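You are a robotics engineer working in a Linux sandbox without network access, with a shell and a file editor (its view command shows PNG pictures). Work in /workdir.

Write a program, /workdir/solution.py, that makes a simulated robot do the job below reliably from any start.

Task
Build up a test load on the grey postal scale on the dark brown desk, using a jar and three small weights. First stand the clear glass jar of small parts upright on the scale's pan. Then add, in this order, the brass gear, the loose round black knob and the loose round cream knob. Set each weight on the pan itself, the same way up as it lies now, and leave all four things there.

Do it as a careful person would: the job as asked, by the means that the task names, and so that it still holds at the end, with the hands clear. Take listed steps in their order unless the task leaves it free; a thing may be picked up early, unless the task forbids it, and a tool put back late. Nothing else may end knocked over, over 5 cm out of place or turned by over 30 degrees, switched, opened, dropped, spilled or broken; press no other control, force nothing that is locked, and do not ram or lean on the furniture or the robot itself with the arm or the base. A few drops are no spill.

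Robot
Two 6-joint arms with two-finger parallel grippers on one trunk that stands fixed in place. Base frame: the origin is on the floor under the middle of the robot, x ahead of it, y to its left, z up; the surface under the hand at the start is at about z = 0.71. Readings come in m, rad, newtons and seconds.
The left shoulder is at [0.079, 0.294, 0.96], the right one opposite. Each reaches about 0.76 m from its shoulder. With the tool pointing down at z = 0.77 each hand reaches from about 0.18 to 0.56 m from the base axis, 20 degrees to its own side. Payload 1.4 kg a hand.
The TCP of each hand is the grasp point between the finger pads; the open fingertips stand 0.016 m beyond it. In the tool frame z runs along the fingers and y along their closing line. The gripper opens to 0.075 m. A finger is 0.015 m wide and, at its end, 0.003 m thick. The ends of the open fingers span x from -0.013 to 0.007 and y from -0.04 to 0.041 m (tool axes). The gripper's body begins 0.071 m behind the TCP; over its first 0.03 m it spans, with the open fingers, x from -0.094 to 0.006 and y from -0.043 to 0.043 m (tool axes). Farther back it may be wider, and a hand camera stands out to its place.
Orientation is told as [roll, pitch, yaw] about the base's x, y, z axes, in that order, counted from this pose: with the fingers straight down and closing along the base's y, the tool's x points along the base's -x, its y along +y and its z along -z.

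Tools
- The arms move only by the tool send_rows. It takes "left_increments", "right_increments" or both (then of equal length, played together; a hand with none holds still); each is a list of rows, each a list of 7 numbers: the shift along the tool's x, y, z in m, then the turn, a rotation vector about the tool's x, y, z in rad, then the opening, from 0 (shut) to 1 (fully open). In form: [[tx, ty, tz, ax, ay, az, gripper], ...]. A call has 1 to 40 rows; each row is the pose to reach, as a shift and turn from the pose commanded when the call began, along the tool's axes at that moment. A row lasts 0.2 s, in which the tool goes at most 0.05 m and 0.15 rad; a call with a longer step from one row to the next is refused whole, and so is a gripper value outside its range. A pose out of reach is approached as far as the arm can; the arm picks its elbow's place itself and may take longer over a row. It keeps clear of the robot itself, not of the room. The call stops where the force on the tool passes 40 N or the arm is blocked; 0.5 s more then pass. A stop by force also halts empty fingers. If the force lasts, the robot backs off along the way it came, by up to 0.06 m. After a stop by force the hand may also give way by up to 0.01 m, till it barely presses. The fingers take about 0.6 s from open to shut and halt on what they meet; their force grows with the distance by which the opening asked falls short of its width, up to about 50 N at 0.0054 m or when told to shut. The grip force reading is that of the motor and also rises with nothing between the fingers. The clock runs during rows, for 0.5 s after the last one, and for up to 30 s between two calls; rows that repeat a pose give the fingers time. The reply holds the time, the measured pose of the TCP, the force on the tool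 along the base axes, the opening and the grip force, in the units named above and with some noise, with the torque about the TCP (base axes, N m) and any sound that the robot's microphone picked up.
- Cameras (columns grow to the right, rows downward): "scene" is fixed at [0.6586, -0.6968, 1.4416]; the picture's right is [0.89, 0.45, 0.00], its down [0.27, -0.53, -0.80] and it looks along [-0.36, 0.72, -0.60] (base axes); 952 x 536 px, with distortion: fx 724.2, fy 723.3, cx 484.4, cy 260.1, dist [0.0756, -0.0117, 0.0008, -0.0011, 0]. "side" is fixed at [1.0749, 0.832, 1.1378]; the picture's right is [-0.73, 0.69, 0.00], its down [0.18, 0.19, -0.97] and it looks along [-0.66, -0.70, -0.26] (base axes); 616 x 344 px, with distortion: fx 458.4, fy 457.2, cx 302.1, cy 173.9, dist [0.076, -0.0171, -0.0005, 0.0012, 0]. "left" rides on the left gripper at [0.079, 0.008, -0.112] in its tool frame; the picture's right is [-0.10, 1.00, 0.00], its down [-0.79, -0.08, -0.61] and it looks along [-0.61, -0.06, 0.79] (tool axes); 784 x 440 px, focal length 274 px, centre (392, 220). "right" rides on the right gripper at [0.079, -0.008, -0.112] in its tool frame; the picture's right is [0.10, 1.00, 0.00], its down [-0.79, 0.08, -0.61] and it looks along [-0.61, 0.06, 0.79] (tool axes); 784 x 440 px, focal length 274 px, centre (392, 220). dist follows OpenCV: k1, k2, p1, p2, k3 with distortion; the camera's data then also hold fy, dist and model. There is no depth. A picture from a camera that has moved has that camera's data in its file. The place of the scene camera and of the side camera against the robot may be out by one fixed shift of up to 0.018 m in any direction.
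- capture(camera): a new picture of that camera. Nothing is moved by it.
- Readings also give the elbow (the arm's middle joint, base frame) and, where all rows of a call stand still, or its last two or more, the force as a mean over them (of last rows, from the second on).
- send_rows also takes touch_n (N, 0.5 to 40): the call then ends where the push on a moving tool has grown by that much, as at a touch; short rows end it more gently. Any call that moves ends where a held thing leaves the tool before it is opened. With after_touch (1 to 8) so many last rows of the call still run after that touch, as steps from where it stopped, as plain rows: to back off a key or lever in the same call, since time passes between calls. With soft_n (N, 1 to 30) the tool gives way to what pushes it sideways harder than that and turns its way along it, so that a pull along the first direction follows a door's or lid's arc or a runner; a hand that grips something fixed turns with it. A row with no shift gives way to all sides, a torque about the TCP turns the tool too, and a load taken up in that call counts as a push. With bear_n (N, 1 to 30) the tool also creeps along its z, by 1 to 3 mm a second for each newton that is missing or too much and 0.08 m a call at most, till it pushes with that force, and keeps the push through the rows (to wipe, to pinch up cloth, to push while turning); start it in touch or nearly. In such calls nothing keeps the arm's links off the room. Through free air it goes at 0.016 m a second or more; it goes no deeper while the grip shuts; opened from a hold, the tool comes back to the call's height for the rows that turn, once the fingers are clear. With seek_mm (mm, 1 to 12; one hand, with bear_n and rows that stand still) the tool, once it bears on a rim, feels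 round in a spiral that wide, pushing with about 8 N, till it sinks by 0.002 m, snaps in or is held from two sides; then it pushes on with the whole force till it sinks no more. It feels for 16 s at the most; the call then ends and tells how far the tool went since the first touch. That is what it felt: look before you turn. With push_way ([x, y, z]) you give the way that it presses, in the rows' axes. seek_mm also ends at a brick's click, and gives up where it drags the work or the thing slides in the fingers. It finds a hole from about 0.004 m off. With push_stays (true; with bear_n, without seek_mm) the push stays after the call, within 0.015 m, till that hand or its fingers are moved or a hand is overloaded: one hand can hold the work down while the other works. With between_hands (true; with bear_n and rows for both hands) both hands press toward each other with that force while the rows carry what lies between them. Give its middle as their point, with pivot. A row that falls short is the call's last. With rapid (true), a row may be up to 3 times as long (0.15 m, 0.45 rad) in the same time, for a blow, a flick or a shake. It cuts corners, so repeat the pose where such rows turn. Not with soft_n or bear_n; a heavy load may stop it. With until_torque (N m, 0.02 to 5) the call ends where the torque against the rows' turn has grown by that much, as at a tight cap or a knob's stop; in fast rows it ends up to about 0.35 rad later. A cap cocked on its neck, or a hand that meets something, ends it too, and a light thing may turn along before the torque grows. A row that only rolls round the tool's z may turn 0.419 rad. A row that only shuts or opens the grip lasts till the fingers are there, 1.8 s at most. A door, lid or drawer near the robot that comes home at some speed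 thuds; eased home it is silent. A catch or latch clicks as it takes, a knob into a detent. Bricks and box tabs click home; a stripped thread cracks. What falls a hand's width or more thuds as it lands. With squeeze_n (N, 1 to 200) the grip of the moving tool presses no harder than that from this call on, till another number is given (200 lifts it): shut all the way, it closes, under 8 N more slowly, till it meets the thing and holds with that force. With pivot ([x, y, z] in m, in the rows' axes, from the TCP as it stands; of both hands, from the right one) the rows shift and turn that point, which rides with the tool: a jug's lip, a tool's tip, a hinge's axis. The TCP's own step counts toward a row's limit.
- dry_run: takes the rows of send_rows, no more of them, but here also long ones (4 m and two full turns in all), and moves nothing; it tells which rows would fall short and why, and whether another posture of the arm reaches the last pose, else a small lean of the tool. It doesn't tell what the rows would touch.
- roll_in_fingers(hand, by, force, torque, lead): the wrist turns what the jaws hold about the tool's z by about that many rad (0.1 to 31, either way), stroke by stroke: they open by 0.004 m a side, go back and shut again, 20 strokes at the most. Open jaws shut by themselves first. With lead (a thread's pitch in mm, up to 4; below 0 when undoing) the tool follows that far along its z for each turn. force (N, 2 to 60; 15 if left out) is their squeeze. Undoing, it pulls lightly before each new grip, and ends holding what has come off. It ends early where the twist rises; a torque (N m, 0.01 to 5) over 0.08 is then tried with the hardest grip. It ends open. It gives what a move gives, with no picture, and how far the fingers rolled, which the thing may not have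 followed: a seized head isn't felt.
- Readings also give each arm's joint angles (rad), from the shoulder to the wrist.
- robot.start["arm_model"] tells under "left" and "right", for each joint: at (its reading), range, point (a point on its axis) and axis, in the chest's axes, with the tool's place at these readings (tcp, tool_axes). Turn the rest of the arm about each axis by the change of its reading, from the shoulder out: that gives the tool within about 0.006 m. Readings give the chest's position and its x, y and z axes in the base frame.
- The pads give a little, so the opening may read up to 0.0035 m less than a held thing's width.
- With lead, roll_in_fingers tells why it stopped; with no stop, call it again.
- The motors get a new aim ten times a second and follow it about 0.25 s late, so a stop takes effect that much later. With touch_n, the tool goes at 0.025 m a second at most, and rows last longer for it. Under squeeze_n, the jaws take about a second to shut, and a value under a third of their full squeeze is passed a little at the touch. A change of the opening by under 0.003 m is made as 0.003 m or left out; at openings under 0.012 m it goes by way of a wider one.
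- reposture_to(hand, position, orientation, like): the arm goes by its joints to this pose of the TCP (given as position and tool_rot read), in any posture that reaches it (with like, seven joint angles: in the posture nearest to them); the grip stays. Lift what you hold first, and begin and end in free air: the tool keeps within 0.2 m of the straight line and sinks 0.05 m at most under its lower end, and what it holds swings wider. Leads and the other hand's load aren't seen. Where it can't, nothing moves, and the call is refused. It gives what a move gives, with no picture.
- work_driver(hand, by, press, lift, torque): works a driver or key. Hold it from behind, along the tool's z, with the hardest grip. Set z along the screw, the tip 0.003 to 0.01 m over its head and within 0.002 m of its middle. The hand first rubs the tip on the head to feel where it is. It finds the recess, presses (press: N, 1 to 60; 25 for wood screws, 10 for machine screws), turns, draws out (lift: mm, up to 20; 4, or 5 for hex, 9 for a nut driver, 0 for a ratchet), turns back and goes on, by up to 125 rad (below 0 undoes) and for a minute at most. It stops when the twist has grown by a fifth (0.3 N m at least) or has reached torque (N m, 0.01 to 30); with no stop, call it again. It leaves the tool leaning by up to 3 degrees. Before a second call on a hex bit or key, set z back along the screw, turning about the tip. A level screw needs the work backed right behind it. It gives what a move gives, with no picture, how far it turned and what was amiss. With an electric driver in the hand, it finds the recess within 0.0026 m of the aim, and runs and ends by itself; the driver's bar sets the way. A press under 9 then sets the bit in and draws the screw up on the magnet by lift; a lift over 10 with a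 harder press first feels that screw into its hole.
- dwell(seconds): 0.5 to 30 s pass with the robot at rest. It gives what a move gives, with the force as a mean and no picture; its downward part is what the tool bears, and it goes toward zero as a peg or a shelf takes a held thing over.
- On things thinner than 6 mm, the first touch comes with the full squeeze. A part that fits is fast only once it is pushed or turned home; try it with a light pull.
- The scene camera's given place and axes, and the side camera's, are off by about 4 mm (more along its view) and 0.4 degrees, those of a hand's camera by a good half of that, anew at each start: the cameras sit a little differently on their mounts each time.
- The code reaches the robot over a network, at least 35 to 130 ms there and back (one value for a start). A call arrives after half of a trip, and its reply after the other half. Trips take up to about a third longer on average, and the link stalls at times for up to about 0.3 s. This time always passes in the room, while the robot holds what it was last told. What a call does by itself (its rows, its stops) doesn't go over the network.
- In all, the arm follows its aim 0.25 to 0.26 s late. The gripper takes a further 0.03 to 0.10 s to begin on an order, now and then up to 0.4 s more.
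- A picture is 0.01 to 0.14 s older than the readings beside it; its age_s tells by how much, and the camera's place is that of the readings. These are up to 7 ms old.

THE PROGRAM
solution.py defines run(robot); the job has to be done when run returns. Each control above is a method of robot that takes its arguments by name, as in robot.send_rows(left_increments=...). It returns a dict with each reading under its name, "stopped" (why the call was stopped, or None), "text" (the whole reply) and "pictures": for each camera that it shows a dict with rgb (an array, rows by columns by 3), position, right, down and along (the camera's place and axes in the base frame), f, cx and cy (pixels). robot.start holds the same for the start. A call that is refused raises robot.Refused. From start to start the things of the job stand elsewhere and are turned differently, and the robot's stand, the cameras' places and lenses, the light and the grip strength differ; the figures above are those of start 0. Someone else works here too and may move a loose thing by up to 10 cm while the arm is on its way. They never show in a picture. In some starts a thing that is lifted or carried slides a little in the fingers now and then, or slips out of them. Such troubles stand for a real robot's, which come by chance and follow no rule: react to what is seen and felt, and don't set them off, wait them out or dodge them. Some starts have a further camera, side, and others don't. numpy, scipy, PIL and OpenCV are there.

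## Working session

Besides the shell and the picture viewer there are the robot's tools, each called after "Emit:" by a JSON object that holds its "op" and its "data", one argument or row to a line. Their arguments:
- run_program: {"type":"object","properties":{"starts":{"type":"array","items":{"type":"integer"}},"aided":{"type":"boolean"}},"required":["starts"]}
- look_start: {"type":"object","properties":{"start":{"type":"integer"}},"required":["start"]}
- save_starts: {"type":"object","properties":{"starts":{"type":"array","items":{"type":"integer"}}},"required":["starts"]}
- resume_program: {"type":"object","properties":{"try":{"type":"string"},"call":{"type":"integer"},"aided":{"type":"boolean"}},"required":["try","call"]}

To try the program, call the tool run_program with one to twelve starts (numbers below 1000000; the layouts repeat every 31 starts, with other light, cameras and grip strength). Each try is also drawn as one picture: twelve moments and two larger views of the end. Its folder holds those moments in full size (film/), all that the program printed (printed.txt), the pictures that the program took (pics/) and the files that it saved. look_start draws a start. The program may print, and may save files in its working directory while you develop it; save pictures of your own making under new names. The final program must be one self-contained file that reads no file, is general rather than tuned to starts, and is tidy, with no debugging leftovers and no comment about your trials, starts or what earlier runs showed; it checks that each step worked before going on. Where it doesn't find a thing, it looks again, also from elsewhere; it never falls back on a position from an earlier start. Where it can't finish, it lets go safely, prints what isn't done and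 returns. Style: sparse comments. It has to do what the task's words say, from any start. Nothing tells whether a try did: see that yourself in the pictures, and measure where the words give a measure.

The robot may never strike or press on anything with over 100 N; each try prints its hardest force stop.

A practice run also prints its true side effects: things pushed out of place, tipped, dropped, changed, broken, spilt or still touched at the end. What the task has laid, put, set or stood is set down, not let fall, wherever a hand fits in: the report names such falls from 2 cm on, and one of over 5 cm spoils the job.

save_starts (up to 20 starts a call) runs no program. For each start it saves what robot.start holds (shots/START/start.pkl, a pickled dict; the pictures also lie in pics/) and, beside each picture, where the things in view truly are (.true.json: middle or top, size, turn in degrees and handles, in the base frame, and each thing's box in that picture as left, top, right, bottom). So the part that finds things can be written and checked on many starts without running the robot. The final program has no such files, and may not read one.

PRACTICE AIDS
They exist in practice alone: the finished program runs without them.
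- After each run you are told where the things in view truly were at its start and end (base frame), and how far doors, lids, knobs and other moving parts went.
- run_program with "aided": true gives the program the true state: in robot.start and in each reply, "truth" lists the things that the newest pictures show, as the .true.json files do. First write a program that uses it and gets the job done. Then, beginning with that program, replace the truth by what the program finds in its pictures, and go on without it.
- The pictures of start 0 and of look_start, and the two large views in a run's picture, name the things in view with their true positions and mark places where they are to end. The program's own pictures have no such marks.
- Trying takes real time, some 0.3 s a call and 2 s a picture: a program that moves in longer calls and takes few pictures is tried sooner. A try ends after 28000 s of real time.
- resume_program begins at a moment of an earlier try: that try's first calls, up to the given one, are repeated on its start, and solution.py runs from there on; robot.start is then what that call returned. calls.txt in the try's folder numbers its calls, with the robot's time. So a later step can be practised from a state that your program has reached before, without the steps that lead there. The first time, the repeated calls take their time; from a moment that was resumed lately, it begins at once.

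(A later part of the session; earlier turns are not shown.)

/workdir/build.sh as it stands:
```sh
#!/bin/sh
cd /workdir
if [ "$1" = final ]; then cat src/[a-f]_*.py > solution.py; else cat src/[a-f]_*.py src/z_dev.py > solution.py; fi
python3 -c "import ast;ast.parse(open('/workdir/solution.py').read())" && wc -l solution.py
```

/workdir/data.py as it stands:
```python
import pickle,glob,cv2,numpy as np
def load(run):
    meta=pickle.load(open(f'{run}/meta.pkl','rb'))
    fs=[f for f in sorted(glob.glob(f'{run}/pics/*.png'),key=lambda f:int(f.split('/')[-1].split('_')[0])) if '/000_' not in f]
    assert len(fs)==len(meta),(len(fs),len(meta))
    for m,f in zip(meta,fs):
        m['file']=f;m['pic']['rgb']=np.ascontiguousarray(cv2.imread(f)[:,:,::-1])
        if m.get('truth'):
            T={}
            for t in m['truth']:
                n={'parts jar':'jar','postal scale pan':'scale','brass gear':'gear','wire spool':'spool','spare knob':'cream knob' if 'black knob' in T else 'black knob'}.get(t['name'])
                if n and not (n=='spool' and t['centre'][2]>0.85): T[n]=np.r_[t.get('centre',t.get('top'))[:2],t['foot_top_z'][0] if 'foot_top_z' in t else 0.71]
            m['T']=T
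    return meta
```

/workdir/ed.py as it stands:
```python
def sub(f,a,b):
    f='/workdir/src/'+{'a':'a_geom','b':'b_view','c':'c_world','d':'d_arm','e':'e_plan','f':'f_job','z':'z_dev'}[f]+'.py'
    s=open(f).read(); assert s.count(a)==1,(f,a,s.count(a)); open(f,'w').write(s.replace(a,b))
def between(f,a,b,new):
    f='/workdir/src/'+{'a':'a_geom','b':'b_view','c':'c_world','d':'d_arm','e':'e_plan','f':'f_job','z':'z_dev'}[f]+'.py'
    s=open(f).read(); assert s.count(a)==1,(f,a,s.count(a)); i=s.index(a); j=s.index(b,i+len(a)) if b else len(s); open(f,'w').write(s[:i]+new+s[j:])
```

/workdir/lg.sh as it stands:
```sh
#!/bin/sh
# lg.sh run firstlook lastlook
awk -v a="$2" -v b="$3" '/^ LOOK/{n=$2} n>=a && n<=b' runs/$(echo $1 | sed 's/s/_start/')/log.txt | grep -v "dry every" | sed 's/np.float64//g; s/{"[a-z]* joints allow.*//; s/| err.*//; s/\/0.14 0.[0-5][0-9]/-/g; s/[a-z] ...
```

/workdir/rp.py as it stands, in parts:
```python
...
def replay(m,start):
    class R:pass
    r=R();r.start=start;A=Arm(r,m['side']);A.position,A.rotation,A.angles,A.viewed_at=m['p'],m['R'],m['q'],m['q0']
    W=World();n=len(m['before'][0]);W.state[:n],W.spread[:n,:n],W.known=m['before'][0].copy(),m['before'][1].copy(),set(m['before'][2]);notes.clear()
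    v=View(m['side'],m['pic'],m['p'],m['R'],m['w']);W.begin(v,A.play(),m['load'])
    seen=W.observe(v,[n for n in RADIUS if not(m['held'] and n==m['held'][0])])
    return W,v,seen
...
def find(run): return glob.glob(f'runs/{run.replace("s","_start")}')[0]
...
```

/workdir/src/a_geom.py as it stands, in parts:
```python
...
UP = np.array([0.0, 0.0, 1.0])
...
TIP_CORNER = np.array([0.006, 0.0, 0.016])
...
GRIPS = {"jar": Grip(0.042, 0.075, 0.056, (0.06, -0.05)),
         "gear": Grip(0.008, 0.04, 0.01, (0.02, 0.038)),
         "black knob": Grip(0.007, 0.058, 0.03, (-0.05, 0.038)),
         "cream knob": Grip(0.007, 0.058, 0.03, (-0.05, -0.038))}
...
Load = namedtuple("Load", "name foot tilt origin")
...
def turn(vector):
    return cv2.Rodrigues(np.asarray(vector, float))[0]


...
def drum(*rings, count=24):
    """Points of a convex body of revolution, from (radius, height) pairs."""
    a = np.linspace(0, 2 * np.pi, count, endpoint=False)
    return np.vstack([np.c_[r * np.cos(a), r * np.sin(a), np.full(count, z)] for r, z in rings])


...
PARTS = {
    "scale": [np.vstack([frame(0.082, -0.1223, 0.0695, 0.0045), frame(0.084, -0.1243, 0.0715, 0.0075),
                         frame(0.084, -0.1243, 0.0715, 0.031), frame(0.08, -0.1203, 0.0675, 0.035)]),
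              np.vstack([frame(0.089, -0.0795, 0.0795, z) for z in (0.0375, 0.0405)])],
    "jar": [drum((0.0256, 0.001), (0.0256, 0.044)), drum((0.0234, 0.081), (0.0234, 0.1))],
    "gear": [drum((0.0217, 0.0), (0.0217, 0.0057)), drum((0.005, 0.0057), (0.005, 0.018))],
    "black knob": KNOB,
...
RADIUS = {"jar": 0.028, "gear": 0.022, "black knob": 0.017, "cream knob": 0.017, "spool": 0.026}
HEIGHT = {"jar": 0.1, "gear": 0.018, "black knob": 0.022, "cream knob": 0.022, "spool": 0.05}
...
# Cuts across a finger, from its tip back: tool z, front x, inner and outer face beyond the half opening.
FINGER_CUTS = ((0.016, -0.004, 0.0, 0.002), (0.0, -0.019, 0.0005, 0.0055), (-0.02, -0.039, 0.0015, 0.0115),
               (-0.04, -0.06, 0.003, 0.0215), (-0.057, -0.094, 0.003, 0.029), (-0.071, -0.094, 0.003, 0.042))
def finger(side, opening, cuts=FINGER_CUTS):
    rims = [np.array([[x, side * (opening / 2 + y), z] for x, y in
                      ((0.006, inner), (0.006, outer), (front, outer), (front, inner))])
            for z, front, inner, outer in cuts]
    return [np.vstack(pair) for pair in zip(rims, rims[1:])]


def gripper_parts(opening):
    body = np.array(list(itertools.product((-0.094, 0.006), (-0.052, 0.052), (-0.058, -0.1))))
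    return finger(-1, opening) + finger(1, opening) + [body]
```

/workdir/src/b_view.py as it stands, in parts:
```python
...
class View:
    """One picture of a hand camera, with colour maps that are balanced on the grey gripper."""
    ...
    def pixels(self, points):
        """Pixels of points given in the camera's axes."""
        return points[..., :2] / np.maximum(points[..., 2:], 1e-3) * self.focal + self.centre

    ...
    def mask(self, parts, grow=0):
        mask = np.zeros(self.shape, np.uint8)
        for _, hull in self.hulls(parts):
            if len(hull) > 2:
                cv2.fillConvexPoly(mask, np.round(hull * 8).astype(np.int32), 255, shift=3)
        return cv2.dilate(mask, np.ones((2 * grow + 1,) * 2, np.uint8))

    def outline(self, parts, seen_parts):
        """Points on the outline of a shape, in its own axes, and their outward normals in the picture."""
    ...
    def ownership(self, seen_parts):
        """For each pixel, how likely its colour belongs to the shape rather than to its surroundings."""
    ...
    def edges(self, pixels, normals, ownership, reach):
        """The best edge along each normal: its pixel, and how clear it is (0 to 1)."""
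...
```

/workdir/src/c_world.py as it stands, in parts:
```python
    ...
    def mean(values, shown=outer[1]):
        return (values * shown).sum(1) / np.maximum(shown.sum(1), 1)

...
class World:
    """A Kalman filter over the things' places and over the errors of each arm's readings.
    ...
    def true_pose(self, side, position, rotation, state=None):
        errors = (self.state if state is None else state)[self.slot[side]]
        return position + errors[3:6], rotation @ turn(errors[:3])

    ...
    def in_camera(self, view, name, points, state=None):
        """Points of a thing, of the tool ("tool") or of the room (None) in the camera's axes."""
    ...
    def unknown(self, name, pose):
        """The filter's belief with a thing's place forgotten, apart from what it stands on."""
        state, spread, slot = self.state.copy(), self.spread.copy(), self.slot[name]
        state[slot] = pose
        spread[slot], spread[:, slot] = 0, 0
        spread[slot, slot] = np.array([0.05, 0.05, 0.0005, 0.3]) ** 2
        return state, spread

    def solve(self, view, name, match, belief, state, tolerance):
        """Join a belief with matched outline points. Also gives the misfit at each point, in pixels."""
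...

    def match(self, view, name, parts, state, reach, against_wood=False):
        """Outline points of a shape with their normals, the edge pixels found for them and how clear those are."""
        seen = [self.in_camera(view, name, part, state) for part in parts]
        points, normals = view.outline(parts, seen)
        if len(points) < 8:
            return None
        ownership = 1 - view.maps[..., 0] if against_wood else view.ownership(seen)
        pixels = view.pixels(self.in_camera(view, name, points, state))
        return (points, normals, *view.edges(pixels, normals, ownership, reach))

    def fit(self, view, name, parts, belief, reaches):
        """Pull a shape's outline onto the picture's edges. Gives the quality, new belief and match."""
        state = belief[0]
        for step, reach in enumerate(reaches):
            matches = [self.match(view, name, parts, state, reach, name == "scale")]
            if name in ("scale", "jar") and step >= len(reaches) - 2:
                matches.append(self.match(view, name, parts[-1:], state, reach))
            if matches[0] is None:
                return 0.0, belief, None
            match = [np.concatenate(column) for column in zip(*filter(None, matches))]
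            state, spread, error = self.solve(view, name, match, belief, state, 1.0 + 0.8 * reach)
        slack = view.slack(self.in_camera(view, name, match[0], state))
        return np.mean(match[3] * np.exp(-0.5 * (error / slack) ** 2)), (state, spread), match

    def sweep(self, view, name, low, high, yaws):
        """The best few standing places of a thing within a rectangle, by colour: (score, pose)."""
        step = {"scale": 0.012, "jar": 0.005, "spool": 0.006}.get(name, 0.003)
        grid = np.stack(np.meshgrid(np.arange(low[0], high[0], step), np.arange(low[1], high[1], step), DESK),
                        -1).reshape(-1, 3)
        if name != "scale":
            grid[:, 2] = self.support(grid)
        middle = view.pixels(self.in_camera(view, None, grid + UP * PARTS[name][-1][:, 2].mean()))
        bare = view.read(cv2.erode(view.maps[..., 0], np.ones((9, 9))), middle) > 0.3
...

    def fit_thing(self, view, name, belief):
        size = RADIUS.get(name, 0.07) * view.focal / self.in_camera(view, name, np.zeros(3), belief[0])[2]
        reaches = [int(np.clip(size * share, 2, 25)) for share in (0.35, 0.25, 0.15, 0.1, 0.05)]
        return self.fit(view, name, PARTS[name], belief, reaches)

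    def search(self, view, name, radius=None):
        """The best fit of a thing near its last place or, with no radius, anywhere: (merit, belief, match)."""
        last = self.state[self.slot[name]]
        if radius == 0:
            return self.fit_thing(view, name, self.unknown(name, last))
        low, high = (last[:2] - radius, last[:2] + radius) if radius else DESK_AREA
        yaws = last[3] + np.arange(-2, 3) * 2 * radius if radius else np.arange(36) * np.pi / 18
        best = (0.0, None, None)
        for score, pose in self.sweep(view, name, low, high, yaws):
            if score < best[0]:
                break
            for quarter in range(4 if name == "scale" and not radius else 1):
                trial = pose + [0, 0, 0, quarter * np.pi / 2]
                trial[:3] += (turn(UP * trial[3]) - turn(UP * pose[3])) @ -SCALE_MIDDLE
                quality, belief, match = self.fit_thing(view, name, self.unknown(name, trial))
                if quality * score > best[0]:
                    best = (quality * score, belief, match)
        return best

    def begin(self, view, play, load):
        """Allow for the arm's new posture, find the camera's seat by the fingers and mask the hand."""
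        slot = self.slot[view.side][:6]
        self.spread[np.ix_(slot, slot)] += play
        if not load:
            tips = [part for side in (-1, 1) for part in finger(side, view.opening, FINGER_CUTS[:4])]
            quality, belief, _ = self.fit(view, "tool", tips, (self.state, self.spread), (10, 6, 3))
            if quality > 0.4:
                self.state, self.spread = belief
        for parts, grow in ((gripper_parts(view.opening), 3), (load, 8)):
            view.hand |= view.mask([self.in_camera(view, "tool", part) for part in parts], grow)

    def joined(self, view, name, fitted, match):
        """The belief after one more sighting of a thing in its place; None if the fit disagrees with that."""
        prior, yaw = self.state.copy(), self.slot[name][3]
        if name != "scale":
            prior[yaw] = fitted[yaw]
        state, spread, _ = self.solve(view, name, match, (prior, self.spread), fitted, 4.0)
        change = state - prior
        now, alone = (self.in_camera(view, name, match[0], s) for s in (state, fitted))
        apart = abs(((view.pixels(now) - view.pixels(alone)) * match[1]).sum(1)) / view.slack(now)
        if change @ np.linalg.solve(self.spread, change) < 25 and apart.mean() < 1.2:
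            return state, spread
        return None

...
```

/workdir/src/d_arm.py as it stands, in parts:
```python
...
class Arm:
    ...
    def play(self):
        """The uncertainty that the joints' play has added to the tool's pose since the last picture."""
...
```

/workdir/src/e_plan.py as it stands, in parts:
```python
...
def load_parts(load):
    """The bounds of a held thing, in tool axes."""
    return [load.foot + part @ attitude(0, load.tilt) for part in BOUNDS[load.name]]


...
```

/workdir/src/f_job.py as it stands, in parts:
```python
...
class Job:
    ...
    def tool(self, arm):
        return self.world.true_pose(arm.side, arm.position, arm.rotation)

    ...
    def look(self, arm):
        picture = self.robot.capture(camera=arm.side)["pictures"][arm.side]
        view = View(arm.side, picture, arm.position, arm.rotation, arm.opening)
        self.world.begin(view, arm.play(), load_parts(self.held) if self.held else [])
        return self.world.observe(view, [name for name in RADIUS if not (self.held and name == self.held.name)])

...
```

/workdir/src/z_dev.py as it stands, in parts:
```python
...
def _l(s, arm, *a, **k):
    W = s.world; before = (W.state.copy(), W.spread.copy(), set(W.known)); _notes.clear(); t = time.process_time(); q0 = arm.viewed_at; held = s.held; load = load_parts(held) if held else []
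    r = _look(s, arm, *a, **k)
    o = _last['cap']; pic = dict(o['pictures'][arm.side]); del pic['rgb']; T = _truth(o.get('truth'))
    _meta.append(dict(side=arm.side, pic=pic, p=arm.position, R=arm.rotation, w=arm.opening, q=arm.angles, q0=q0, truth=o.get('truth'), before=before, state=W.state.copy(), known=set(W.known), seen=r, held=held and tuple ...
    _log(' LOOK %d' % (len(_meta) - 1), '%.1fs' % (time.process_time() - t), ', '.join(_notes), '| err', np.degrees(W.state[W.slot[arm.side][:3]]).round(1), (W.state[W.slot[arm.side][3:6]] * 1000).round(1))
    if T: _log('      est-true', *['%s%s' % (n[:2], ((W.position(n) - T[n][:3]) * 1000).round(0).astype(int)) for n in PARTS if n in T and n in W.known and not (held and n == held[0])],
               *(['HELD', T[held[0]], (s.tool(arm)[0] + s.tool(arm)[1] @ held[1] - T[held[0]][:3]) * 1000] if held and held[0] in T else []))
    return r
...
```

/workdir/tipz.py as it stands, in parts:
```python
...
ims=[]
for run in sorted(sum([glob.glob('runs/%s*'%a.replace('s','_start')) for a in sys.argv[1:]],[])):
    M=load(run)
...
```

View /workdir/v/a.jpg

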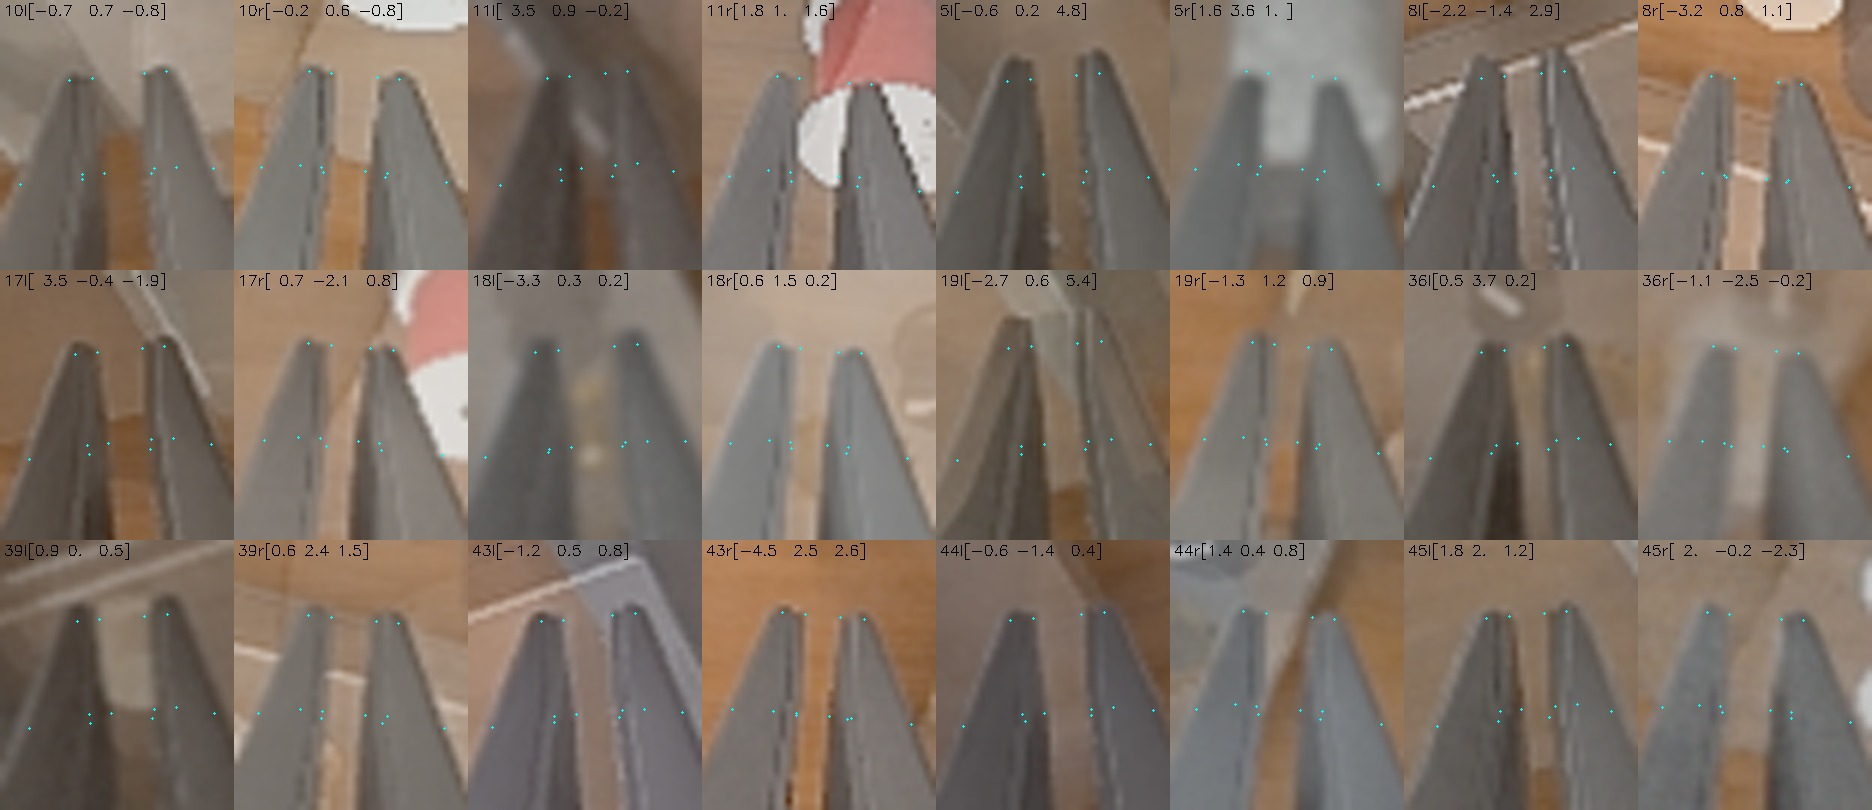

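```bash
cd /workdir && cat > tipz2.py <<'E'
import sys
from rp import *
ims=[]
for a in sys.argv[1:]:
    if 's' in a: M=load(find(a));tag=a;continue
    m=M[int(a)];W=World();W.state=m['state'];v=View(m['side'],m['pic'],m['p'],m['R'],m['w'])
    tips=[part for side in (-1, 1) for part in finger(side, v.opening, FINGER_CUTS[:4])]
    mt=W.match(v,'tool',tips,W.state,4)
    k=3;x0,y0=392-155,160
    im=cv2.resize(np.clip((m['pic']['rgb'][y0:y0+200,x0:x0+310,::-1]/255.)**0.6*255,0,255).astype(np.uint8),None,fx=k,fy=k,interpolation=cv2.INTER_CUBIC)
    for u,e,c in zip(v.pixels(W.in_camera(v,'tool',mt[0])),mt[2],mt[3]):
        cv2.circle(im,tuple(((u-[x0,y0]+.5)*k).astype(int)),1,(255,255,0),-1);cv2.circle(im,tuple(((e-[x0,y0]+.5)*k).astype(int)),1,(0,0,int(255*c)),-1)
    cv2.putText(im,tag+' '+a+m['side']+str((W.state[W.slot[m['side']][6:]]*1000).round(1)),(3,15),0,0.5,(0,255,255),1);ims.append(im)
cv2.imwrite('v/a.jpg',np.vstack([np.hstack(ims[i:i+2]) for i in range(0,len(ims),2)]),[cv2.IMWRITE_JPEG_QUALITY,92])
E
python3 tipz2.py 011s19 0 21 2 4
```

```text
(no output)
```

View /workdir/v/a.jpg

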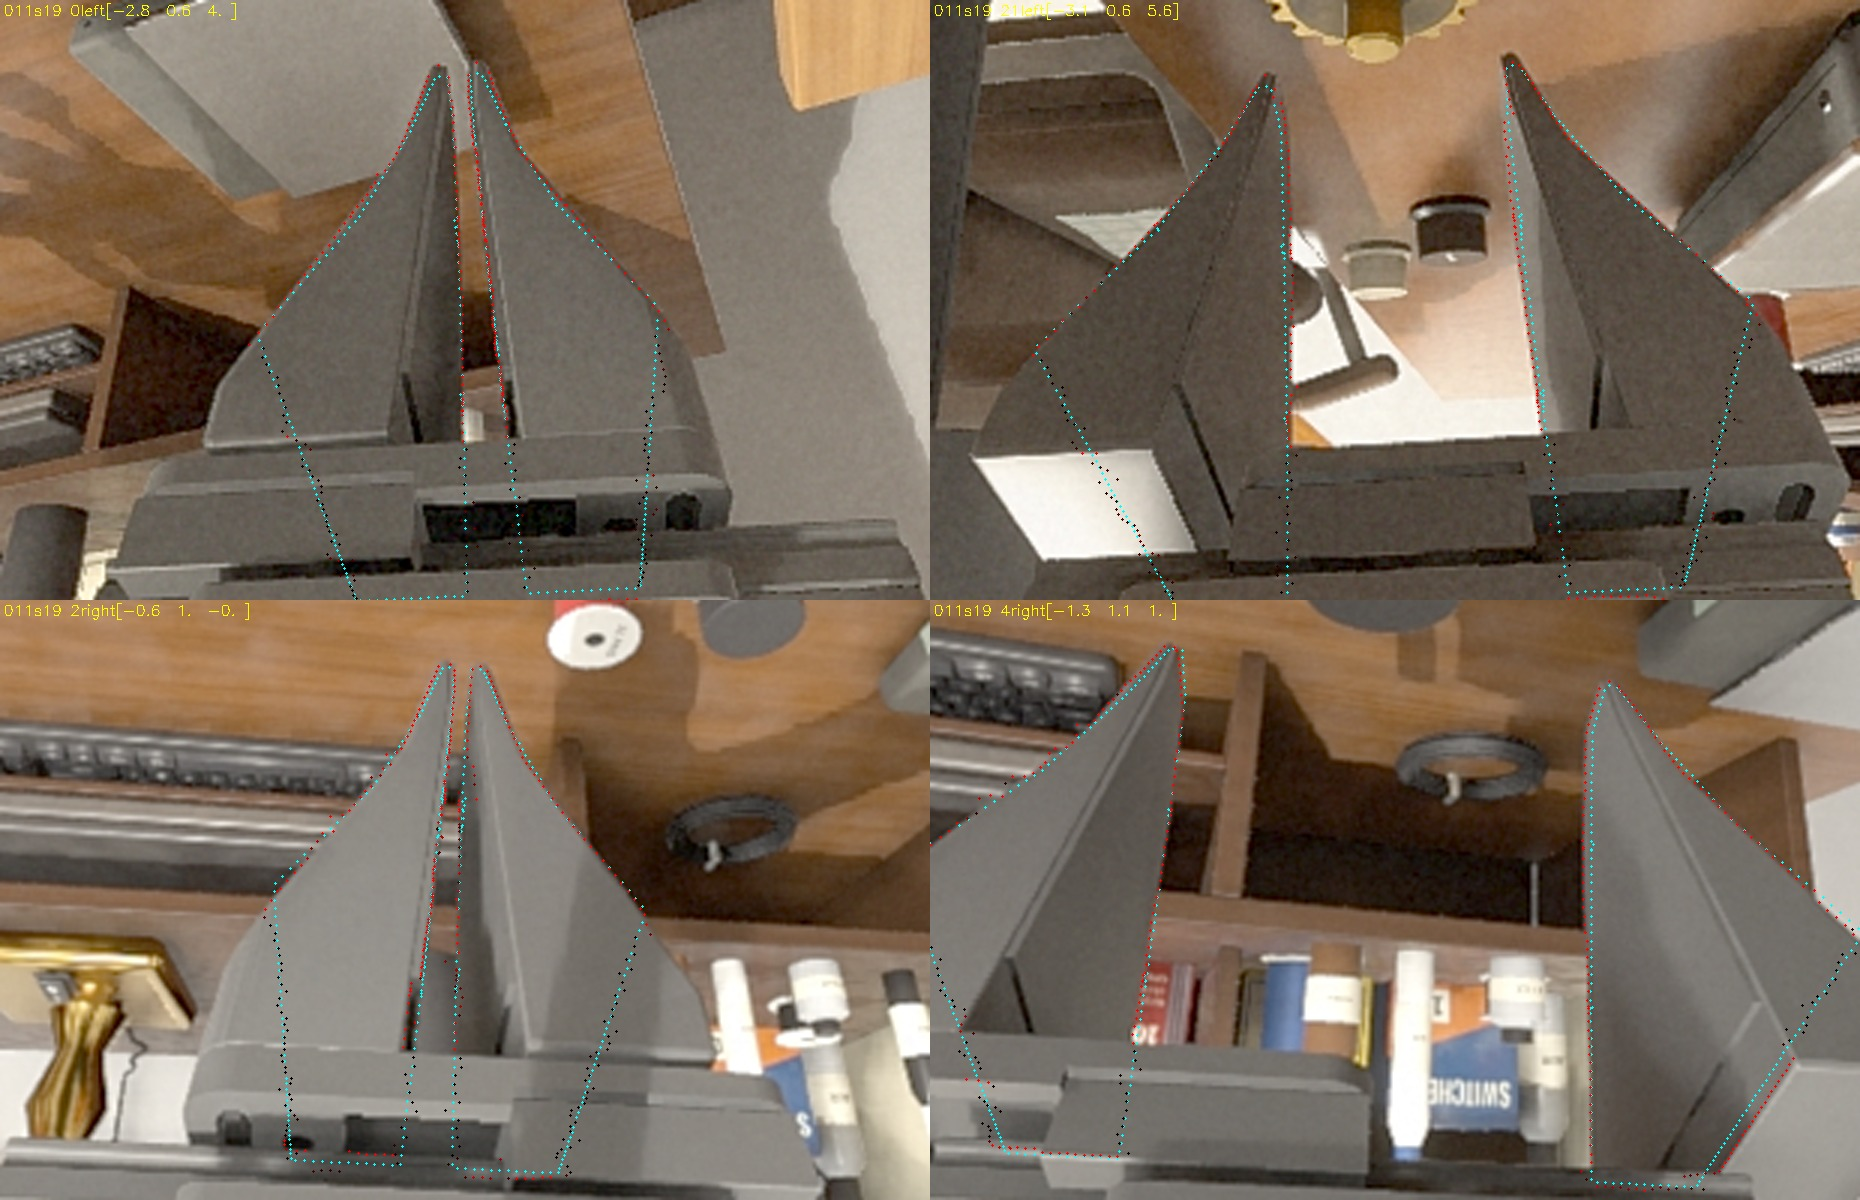

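```bash
cd /workdir && cat > t_fing.py <<'E'
import sys
from rp import *
from scipy.optimize import least_squares
# edge measurements on named finger edges
ZS=np.array([0.016,0.0,-0.02,-0.04]);FRONT=np.array([-0.004,-0.019,-0.039,-0.06])
def model(par,w):
    outer=par[:4];inner=par[4:8];z=np.linspace(0.014,-0.034,13);zi=np.linspace(0.012,-0.016,8);P=[];K=[]
    for s in(-1,1):
        P+=[np.c_[0*z+0.006,s*(w/2+np.interp(-z,-ZS,outer)),z]];K+=[(0,s)]*len(z)
        P+=[np.c_[np.interp(-zi,-ZS,FRONT),s*(w/2+np.interp(-zi,-ZS,inner)),zi]];K+=[(1,s)]*len(zi)
        P+=[np.array([[0.006,s*(w/2+y),0.016] for y in(0.001,0.0015,0.002)])];K+=[(2,s)]*3
    return np.vstack(P),np.array(K)
par0=np.array([0.003,0.006,0.0115,0.021,0,0.0005,0.0015,0.003]);D=[];names=[]
for run in sorted(glob.glob('runs/01[01]_*')+glob.glob('runs/009_*')):
    M=load(run)
    for side in('left','right'):
        ms=[m for m in M if m['side']==side and not m['held']][:14];W=World();W.state=M[-1]['state'];d=[]
        for m in ms:
            v=View(side,m['pic'],m['p'],m['R'],m['w']);P,K=model(par0,m['w'])
            if m['w']<0.03:ok=K[:,0]!=1
            else: ok=K[:,0]>=0
            u=v.pixels(W.in_camera(v,'tool',P));N=np.zeros_like(u)
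            for k in(0,1):
                for s in(-1,1):
                    i=(K==[k,s]).all(1);t=np.gradient(u[i],axis=0);n=t[:,::-1]*[1,-1];n/=np.linalg.norm(n,axis=1,keepdims=True);N[i]=n*np.sign(n[:,:1])*s*(1 if k==0 else -1)
            N[K[:,0]==2]=[0,-1]
            own=v.ownership([W.in_camera(v,'tool',p) for s in(-1,1) for p in finger(s,m['w'],FINGER_CUTS[:3])])
            e,c=v.edges(u,N,own,6);d.append((m['w'],v.mount,v.mount_axes,v.focal,v.centre,N,e,c*ok))
        if len(d)>4:D.append(d);names.append(run[14:]+side[0])
def res1(par,x,d):
    r=[]
    for w,mo,ax,f,ce,N,e,c in d:
        P,K=model(par,w);q=(P-mo-x[:3])@ax@turn(x[3:]);r.append((((q[:,:2]/q[:,2:]*f+ce)-e)*N).sum(1)*np.sqrt(c))
    return np.array(r)
def res(z): return np.concatenate([np.r_[res1(z[:8],x,d).ravel()/np.sqrt(len(d))*2,x[:3]/0.0025,x[3:]/0.003] for d,x in zip(D,z[8:].reshape(-1,6))])
from scipy.sparse import lil_matrix
z0=np.r_[par0,np.zeros(6*len(D))];S=lil_matrix((len(res(z0)),len(z0)));S[:,:8]=1;o=0
for i,d in enumerate(D): n=len(d)*48+6;S[o:o+n,8+6*i:14+6*i]=1;o+=n
r=least_squares(res,z0,jac_sparsity=S,loss='soft_l1',f_scale=0.5,x_scale=0.001,max_nfev=40);X=r.x[8:].reshape(-1,6)
print(r.x[:8]*1000);print('mean',X.mean(0)*1000,'std',X.std(0)*1000)
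for s in'lr':print(s,X[[n[-1]==s for n in names]].mean(0)*1000)
R=np.vstack([res1(r.x[:8],x,d) for x,d in zip(X,D)]);print(np.median(R,0).round(1))
pickle.dump(dict(zip(names,X)),open('mounts.pkl','wb'));print({n:(x[:3]*1000).round(1) for n,x in zip(names,X) if n in('19l','5l','8l','10l','11l','17l')})
E
OMP_NUM_THREADS=1 python3 t_fing.py
```

```text
[ 3.034  5.367 11.225 20.292 -0.245  0.055  1.612  3.   ]
mean [ 0.08   0.571 -0.427  0.707  1.105  0.319] std [2.108 1.451 2.078 2.463 1.981 2.417]
l [ 0.385  0.52  -1.298  1.332  1.539  0.324]
r [-0.18   0.614  0.314  0.175  0.736  0.315]
[ 0.3  0.  -0.2 -0.5 -0.2  0.6  0.9  0.4 -0.2 -0.4 -0.1  0.   0.2  0.   0.   0.   0.   0.   0.   0.   0.   0.1 -0.  -0.   0.2 -0.  -0.3 -0.5 -0.2  0.5  0.9  0.3 -0.3 -0.4 -0.2 -0.   0.2  0.   0.
  0.   0.   0.   0.   0.   0.   0.1 -0.1 -0. ]
{'10l': array([-0.7,  0.6, -1.9]), '11l': array([ 3. ,  0.3, -0.1]), '5l': array([ 2.4,  0.3, -3.8]), '8l': array([ 0.1, -1.3, -4.5]), '17l': array([ 4. , -0.4, -4.5]), '19l': array([-0.9,  0.7, -1.7])}
```

```bash
cd /workdir && python3 - <<'E'
from ed import *
between('a','FINGER_CUTS = (','def gripper_parts','''FINGER_CUTS = np.array([(0.016, -0.004, 0.0, 0.003), (0.0, -0.019, 0.0, 0.0054), (-0.02, -0.039, 0.0016, 0.0112),
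                        (-0.04, -0.06, 0.003, 0.0203), (-0.057, -0.094, 0.003, 0.029), (-0.071, -0.094, 0.003, 0.042)])


def finger(side, opening):
    rims = [np.array([[x, side * (opening / 2 + y), z] for x, y in
                      ((TIP_CORNER[0], inner), (TIP_CORNER[0], outer), (front, outer), (front, inner))])
            for z, front, inner, outer in FINGER_CUTS]
    return [np.vstack(pair) for pair in zip(rims, rims[1:])]


def finger_edges(side, opening):
    """A finger's outline as its camera sees it: up the outer side, over the tip and down the inner side."""
    z = np.linspace(-0.034, 0.014, 13)
    front, inner, outer = (np.interp(-z, -FINGER_CUTS[:, 0], FINGER_CUTS[:, k]) for k in (1, 2, 3))
    lines = [np.c_[np.full(13, TIP_CORNER[0]), outer, z], TIP_CORNER + np.linspace([0, 0.002, 0], [0, 0.001, 0], 5)]
    if opening > 0.03:
        lines.append(np.c_[front, inner, z][:4:-1])
    return [(line + [0, opening / 2, 0]) * [1, side, 1] for line in lines]


''')
between('c','        if not load:\n','        for parts, grow in','''        if not load:
            self.find_seat(view)
''')
sub('c','''    def begin(self''','''    def find_seat(self, view):
        """Find where the camera sits on the hand, by the outline of the fingers."""
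        ownership = view.ownership([self.in_camera(view, "tool", part)
                                    for side in (-1, 1) for part in finger(side, view.opening)[:2]])
        points, normals = [], []
        for side in (-1, 1):
            for line in finger_edges(side, view.opening):
                along = np.gradient(view.pixels(self.in_camera(view, "tool", line)), axis=0)
                points.append(line)
                normals.append(along[:, ::-1] * [-side, side] / np.linalg.norm(along, axis=1, keepdims=True))
        points, normals, state = np.vstack(points), np.vstack(normals), self.state
        for reach in (12, 8, 4):
            pixels = view.pixels(self.in_camera(view, "tool", points, state))
            match = (points, normals, *view.edges(pixels, normals, ownership, reach))
            state, spread, error = self.solve(view, "tool", match, (self.state, self.spread), state, 0.8 * reach)
        if np.mean(match[3] * (abs(error) < 1.5)) > 0.5:
            self.state, self.spread = state, spread

    def begin(self''')
sub('c','''find the camera's seat by the fingers and mask the hand."""''','''check the camera's seat and mask the hand."""''')
between('c','    def match(self','    def sweep','''    def match(self, view, name, parts, state, reach, against_wood=False):
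        """Outline points of a shape with their normals, the edge pixels found for them and how clear those are."""
        seen = [self.in_camera(view, name, part, state) for part in parts]
        points, normals = view.outline(parts, seen)
        if len(points) < 8:
            return None
        ownership = 1 - view.maps[..., 0] if against_wood else view.ownership(seen)
        pixels = view.pixels(self.in_camera(view, name, points, state))
        return (points, normals, *view.edges(pixels, normals, ownership, reach))

    def fit(self, view, name, pose):
        """Pull a thing's outline from a trial pose onto the picture's edges. Gives the quality, belief and match."""
        belief = self.unknown(name, pose)
        state, parts = belief[0], PARTS[name]
        size = RADIUS.get(name, 0.07) * view.focal / self.in_camera(view, name, np.zeros(3), state)[2]
        for share in (0.35, 0.25, 0.15, 0.1, 0.05):
            reach = int(np.clip(size * share, 2, 25))
            matches = [self.match(view, name, parts, state, reach, name == "scale")]
            if name in ("scale", "jar") and share <= 0.1:
                matches.append(self.match(view, name, parts[-1:], state, reach))
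            if matches[0] is None:
                return 0.0, belief, None
            match = [np.concatenate(column) for column in zip(*filter(None, matches))]
            state, spread, error = self.solve(view, name, match, belief, state, 1.0 + 0.8 * reach)
        slack = view.slack(self.in_camera(view, name, match[0], state))
        return np.mean(match[3] * np.exp(-0.5 * (error / slack) ** 2)), (state, spread), match

''')
between('c','    def fit_thing','    def search','')
sub('c','self.fit_thing(view, name, self.unknown(name, last))','self.fit(view, name, last)')
sub('c','self.fit_thing(view, name, self.unknown(name, trial))','self.fit(view, name, trial)')
sub('a','drum((0.005, 0.0057), (0.005, 0.018))','drum((0.0054, 0.0057), (0.0054, 0.018))')
E
./build.sh; cat > t_seat.py <<'E'
from rp import *
X=pickle.load(open('mounts.pkl','rb'));E=[]
for run in sorted(glob.glob('runs/01[01]_*')+glob.glob('runs/009_*')):
    M=load(run)
    for side in('left','right'):
        n=run[14:]+side[0]
        if n not in X: continue
        W=World();e=[]
        for m in [m for m in M if m['side']==side and not m['held']][:5]:
            v=View(side,m['pic'],m['p'],m['R'],m['w']);W.find_seat(v)
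            true=(TIP_CORNER-v.mount-X[n][:3])@v.mount_axes@turn(X[n][3:]);e.append(1000*(W.in_camera(v,'tool',TIP_CORNER)-true))
        E.append(e)
E=np.array(E);print('mean',E.mean(0));print('max',abs(E).max(0))
E
OMP_NUM_THREADS=1 python3 t_seat.py
```

```text
1076 solution.py
mean [[ 0.225 -0.12  -0.407]
 [ 0.079 -0.012 -0.359]
 [ 0.033 -0.064 -0.08 ]
 [ 0.026 -0.075  0.064]
 [ 0.023 -0.086  0.147]]
max [[3.708 2.425 5.597]
 [0.457 0.838 5.275]
 [0.363 0.741 2.894]
 [0.288 0.814 1.769]
 [0.225 0.821 1.511]]
```

```bash
cd /workdir && cat > heldv.py <<'E'
import sys
from rp import *
ims=[]
for a in sys.argv[1:]:
    if 's' in a: M=load(find(a));tag=a;continue
    m=M[int(a)];W=World();W.state=m['state'];v=View(m['side'],m['pic'],m['p'],m['R'],m['w'])
    k=1.6;x0,y0=392-145,40
    im=cv2.resize(np.clip((m['pic']['rgb'][y0:y0+300,x0:x0+290,::-1]/255.)**0.7*255,0,255).astype(np.uint8),None,fx=k,fy=k,interpolation=cv2.INTER_CUBIC)
    if m['held']:
        for u in v.pixels(W.in_camera(v,'tool',np.vstack(m['load']))): cv2.circle(im,tuple(((u-[x0,y0]+.5)*k).astype(int)),1,(0,255,0),-1)
    cv2.putText(im,tag+' '+a,(3,15),0,0.5,(0,255,255),1);ims.append(im)
while len(ims)%4:ims.append(ims[0]*0)
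cv2.imwrite('v/a.jpg',np.vstack([np.hstack(ims[i:i+4]) for i in range(0,len(ims),4)]),[cv2.IMWRITE_JPEG_QUALITY,92])
E
python3 heldv.py 011s39 8 9 011s18 27 28; ./lg.sh 011s39 7 9 150 | grep -v est-; ./lg.sh 011s18 27 27 150 | grep -v est-
```

```text
 LOOK 7 0.2s scale/0 0.74, cream/0 0.99, 
DELIVER right
CARRY right [ 0.6236 -0.1089 0.8115] 0.3269
 t28.2 r n8 d [-56.3 43.2 49.7] p [ 0.4974 -0.286 0.8143] F [-7.4, -0.6, -0.8] w 0.0549 55.0 
 LOOK 8 0.3s scale/0 0.78, spool/0 0.99 
 t30.7 r n7 d [-53.1 38.5 46. ] p [ 0.5664 -0.2465 0.8229] F [-7.3, -0.9, -2.1] w 0.0549 55.2 
 LOOK 9 0.3s scale/0 0.93, spool/0 0.98 
 t33.3 r n8 d [-41.1 71.1 12.6] p [ 0.5945 -0.1702 0.8446] F [-9.3, -3.6, -1.8] w 0.0549 54.7 
 LOOK 27 0.3s scale/0 0.93, gear/0 0.95, 
DELIVER right
CARRY right [ 0.4721 -0.0825 0.7758] 0.4855
 t95.7 r n7 d [ 29.9 -62.2 -40. ] p [ 0.3948 -0.0345 0.7874] F [2.6, 3.5, -2.3] w 0.0289 58.8 
```

View /workdir/v/a.jpg

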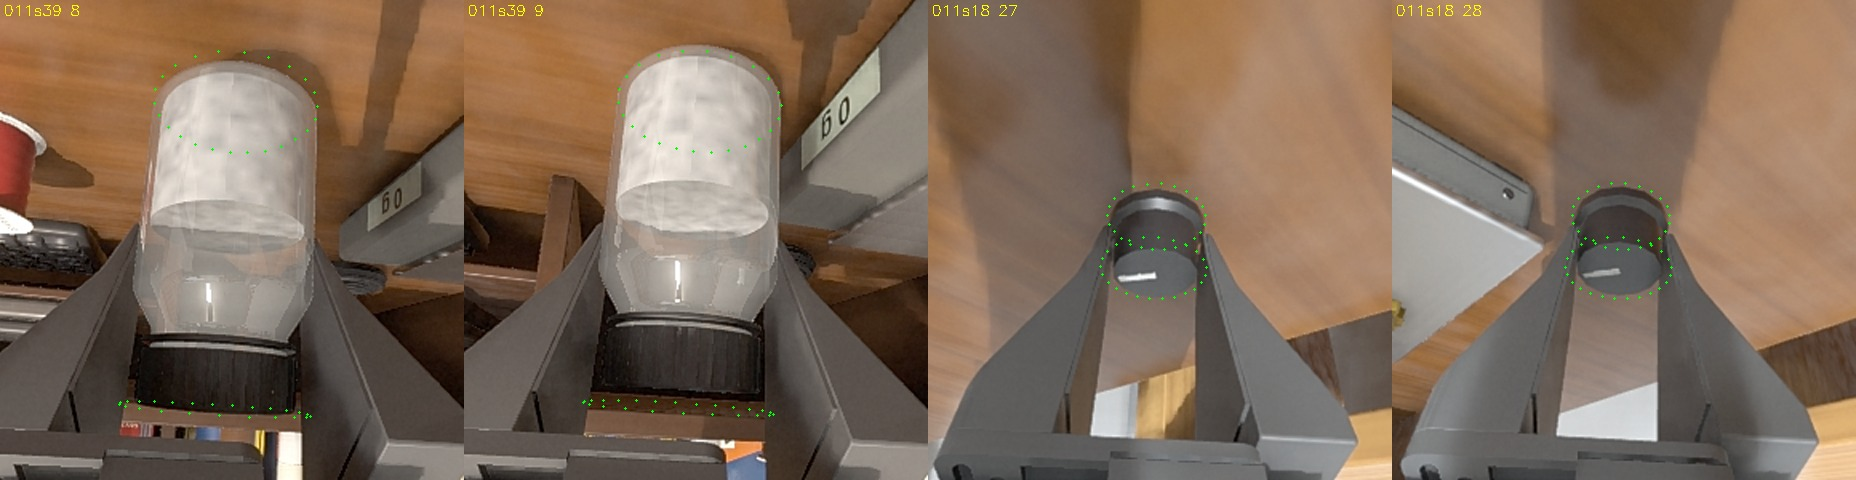

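```bash
cd /workdir && python3 - <<'E'
from ed import *
sub('c','''    def fit(self, view, name, pose):
        """Pull a thing's outline from a trial pose onto the picture's edges. Gives the quality, belief and match."""
        belief = self.unknown(name, pose)
''','''    def fit(self, view, name, belief):
        """Pull a thing's outline onto the picture's edges. Gives the quality, the new belief and the match."""
''')
sub('c','self.fit(view, name, last)','self.fit(view, name, self.unknown(name, last))')
sub('c','self.fit(view, name, trial)','self.fit(view, name, self.unknown(name, trial))')
between('c','    def begin(self','    def joined','''    def slid(self, view, load):
        """The load as it sits in the fingers now, for it may slide down."""
        position, rotation = self.true_pose(view.side, view.position, view.rotation)
        foot, slot, fits = position + rotation @ load.foot, self.slot[load.name], []
        spread = np.eye(len(self.state)) * 1e-10
        spread[slot, slot] = np.array([0.001, 0.001, 0.006, 0.01]) ** 2
        for sunk in np.arange(0, HEIGHT[load.name] - GRIPS[load.name].tips, RADIUS[load.name] / 4):
            state = self.state.copy()
            state[slot] = np.r_[foot - sunk * UP, 0]
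            quality, (state, _), _ = self.fit(view, load.name, (state, spread))
            fits.append((quality, state[slot[2]] - foot[2]))
        quality, change = max(fits)
        return load._replace(foot=load.foot + change * UP @ rotation) if quality > 0.6 else load

    def begin(self, view, play, load):
        """Allow for the arm's new posture, check on the hand and its load, and mask them. Gives the load."""
        slot = self.slot[view.side][:6]
        self.spread[np.ix_(slot, slot)] += play
        if not load:
            self.find_seat(view)
        view.hand |= view.mask([self.in_camera(view, "tool", part) for part in gripper_parts(view.opening)], 3)
        if load:
            load = self.slid(view, load)
            view.hand |= view.mask([self.in_camera(view, "tool", part) for part in load_parts(load)], 8)
        return load

''')
sub('f','self.world.begin(view, arm.play(), load_parts(self.held) if self.held else [])','self.held = self.world.begin(view, arm.play(), self.held)')
sub('z',"(s.tool(arm)[0] + s.tool(arm)[1] @ held[1] - T[held[0]][:3]) * 1000]","((s.tool(arm)[0] + s.tool(arm)[1] @ s.held[1] - T[held[0]][:3]) * 1000).round(1), 'slid %.1f' % (1000 * (s.tool(arm)[1] @ (s.held[1] - held[1]))[2])]")
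E
sed -i "s/W.begin(v,A.play(),m\['load'\])/v.load=W.begin(v,A.play(),m['held'] and Load(*m['held']))/" rp.py; ./build.sh
cat > t_slid.py <<'E'
import sys
from rp import *
Q=[];f0=World.fit
def f(s,*a):
    r=f0(s,*a);Q.append(r[0]);return r
World.fit=f
for run in sorted(sum([glob.glob('runs/%s*'%a.replace('s','_start')) for a in sys.argv[1:]],[])):
    o=[]
    for i,m in enumerate(load(run)):
        if not m['held']:continue
        W=World();W.state=m['before'][0].copy();v=View(m['side'],m['pic'],m['p'],m['R'],m['w']);L=Load(*m['held']);Q.clear();N=W.begin(v,np.zeros((6,6)),L)
        o.append('%s%+.1f(%d,%d)'%(L.name[0],1000*(m['R']@(N.foot-L.foot))[2],100*max(Q),100*max([q for q in Q if q<max(Q)-0.05]+[0])))
    print(run[5:],*o)
E
OMP_NUM_THREADS=1 python3 t_slid.py 011
```

```text
1092 solution.py
011_start17 j-0.1(93,44) j-0.9(82,45) j+0.1(77,42) j-0.7(78,44) j-0.3(83,39) j-0.1(82,38) g+0.8(95,0) g+0.5(95,0) g+0.4(95,0) g+0.3(95,0) b-0.1(82,40) b-0.2(99,41) b-0.1(98,31) b+0.1(97,37) c+1.0(99,39) c+1.7(99,50) c+0.7(98,29) c+0.3(98,40)
011_start18 j+0.6(86,45) j-1.2(81,46) j-0.7(76,44) j+0.1(86,45) j-0.9(85,39) j-0.6(87,38) g+1.4(95,0) g+0.7(96,0) g+1.1(95,0) g-0.7(97,0) b+0.8(96,31) b-0.1(94,24) b+0.2(94,27) b+0.2(92,32) b-0.2(81,36) c+0.1(99,74) c+0.1(98,34) c-0.5(97,21) c-0.7(97,21) c-0.5(97,20)
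011_start19 j+0.2(85,45) j-1.7(80,41) j-0.1(77,37) j-0.2(67,32) j-0.1(71,30) j+0.0(73,28) g+0.8(92,0) g+0.5(91,0) g+1.0(96,87) g+0.4(91,0) g+0.6(94,0) g+0.3(94,0) b-0.5(90,45) b-0.3(92,38) b-0.8(90,60) b-0.8(89,37) b-0.4(78,64) c+0.3(98,35) c-0.3(98,45) c-0.3(96,36) c-0.4(97,46) c-0.5(87,43)
011_start36 j+0.4(90,50) j-1.4(82,71) j-2.2(78,43) j-0.6(81,34) j-0.4(78,30) g+0.4(95,0) g+0.4(96,0) g+0.0(96,0) g+0.4(96,0) g+0.5(96,0) g+0.3(96,0) g+0.0(96,0) b-0.5(99,39) b-1.0(98,39) b-0.6(98,26) b-1.4(79,43) c-0.3(99,31) c+0.0(99,44) c-0.3(97,40) c+0.0(98,28) c-0.3(96,26)
011_start39 j+0.3(94,45) j-0.9(76,46) j-5.4(84,71) j-5.8(83,69) j-5.9(84,60) j-4.9(85,35) g+0.9(97,0) g+0.8(96,0) g+0.3(96,0) g+0.7(96,0) g+0.7(96,0) g+0.3(97,0) b+0.2(98,48) b+2.7(97,35) b+0.3(98,33) b+0.0(91,38) c-0.2(99,58) c-0.2(99,25) c-0.4(99,23) c+0.1(96,43)
011_start43 j-0.2(92,52) j-0.5(74,43) j-0.1(82,49) j-0.1(77,42) j+0.0(71,39) j-0.1(79,39) j+0.5(75,34) g+0.4(95,0) g+0.5(94,0) g+0.2(95,0) g+0.5(95,0) g+0.2(95,0) b+0.5(73,42) b-0.3(98,48) b+0.8(97,37) b+0.7(95,37) c-0.1(99,61) c-0.0(99,33) c-0.4(99,54) c+0.3(99,28) c+0.2(99,35) c-0.1(98,33)
011_start44 j+0.3(92,53) j-0.1(73,42) j-0.4(82,42) j-0.3(82,41) j-0.3(86,35) g+0.1(96,0) g-0.0(97,0) g-0.1(96,0) g+0.0(96,0) g-0.3(97,0) g-0.1(97,0) b-0.0(98,40) b+0.1(97,38) b-0.4(91,43) c-0.3(99,86) c+0.0(99,47) c-0.3(93,41) c-0.6(99,24) c-0.4(99,24)
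011_start45 j+0.8(93,47) j-1.1(75,45) j+0.2(73,42) j-0.1(73,68) j-2.0(75,60) j-2.0(74,57) g+0.5(96,0) g+0.8(96,0) g+0.6(96,0) g+0.3(96,0) b+0.2(98,33) b+0.3(95,41) b+0.5(93,38) b+0.4(92,42) c+0.8(99,31) c+0.6(99,39) c+0.8(97,28) c-1.7(97,28) c-1.6(98,31)
```

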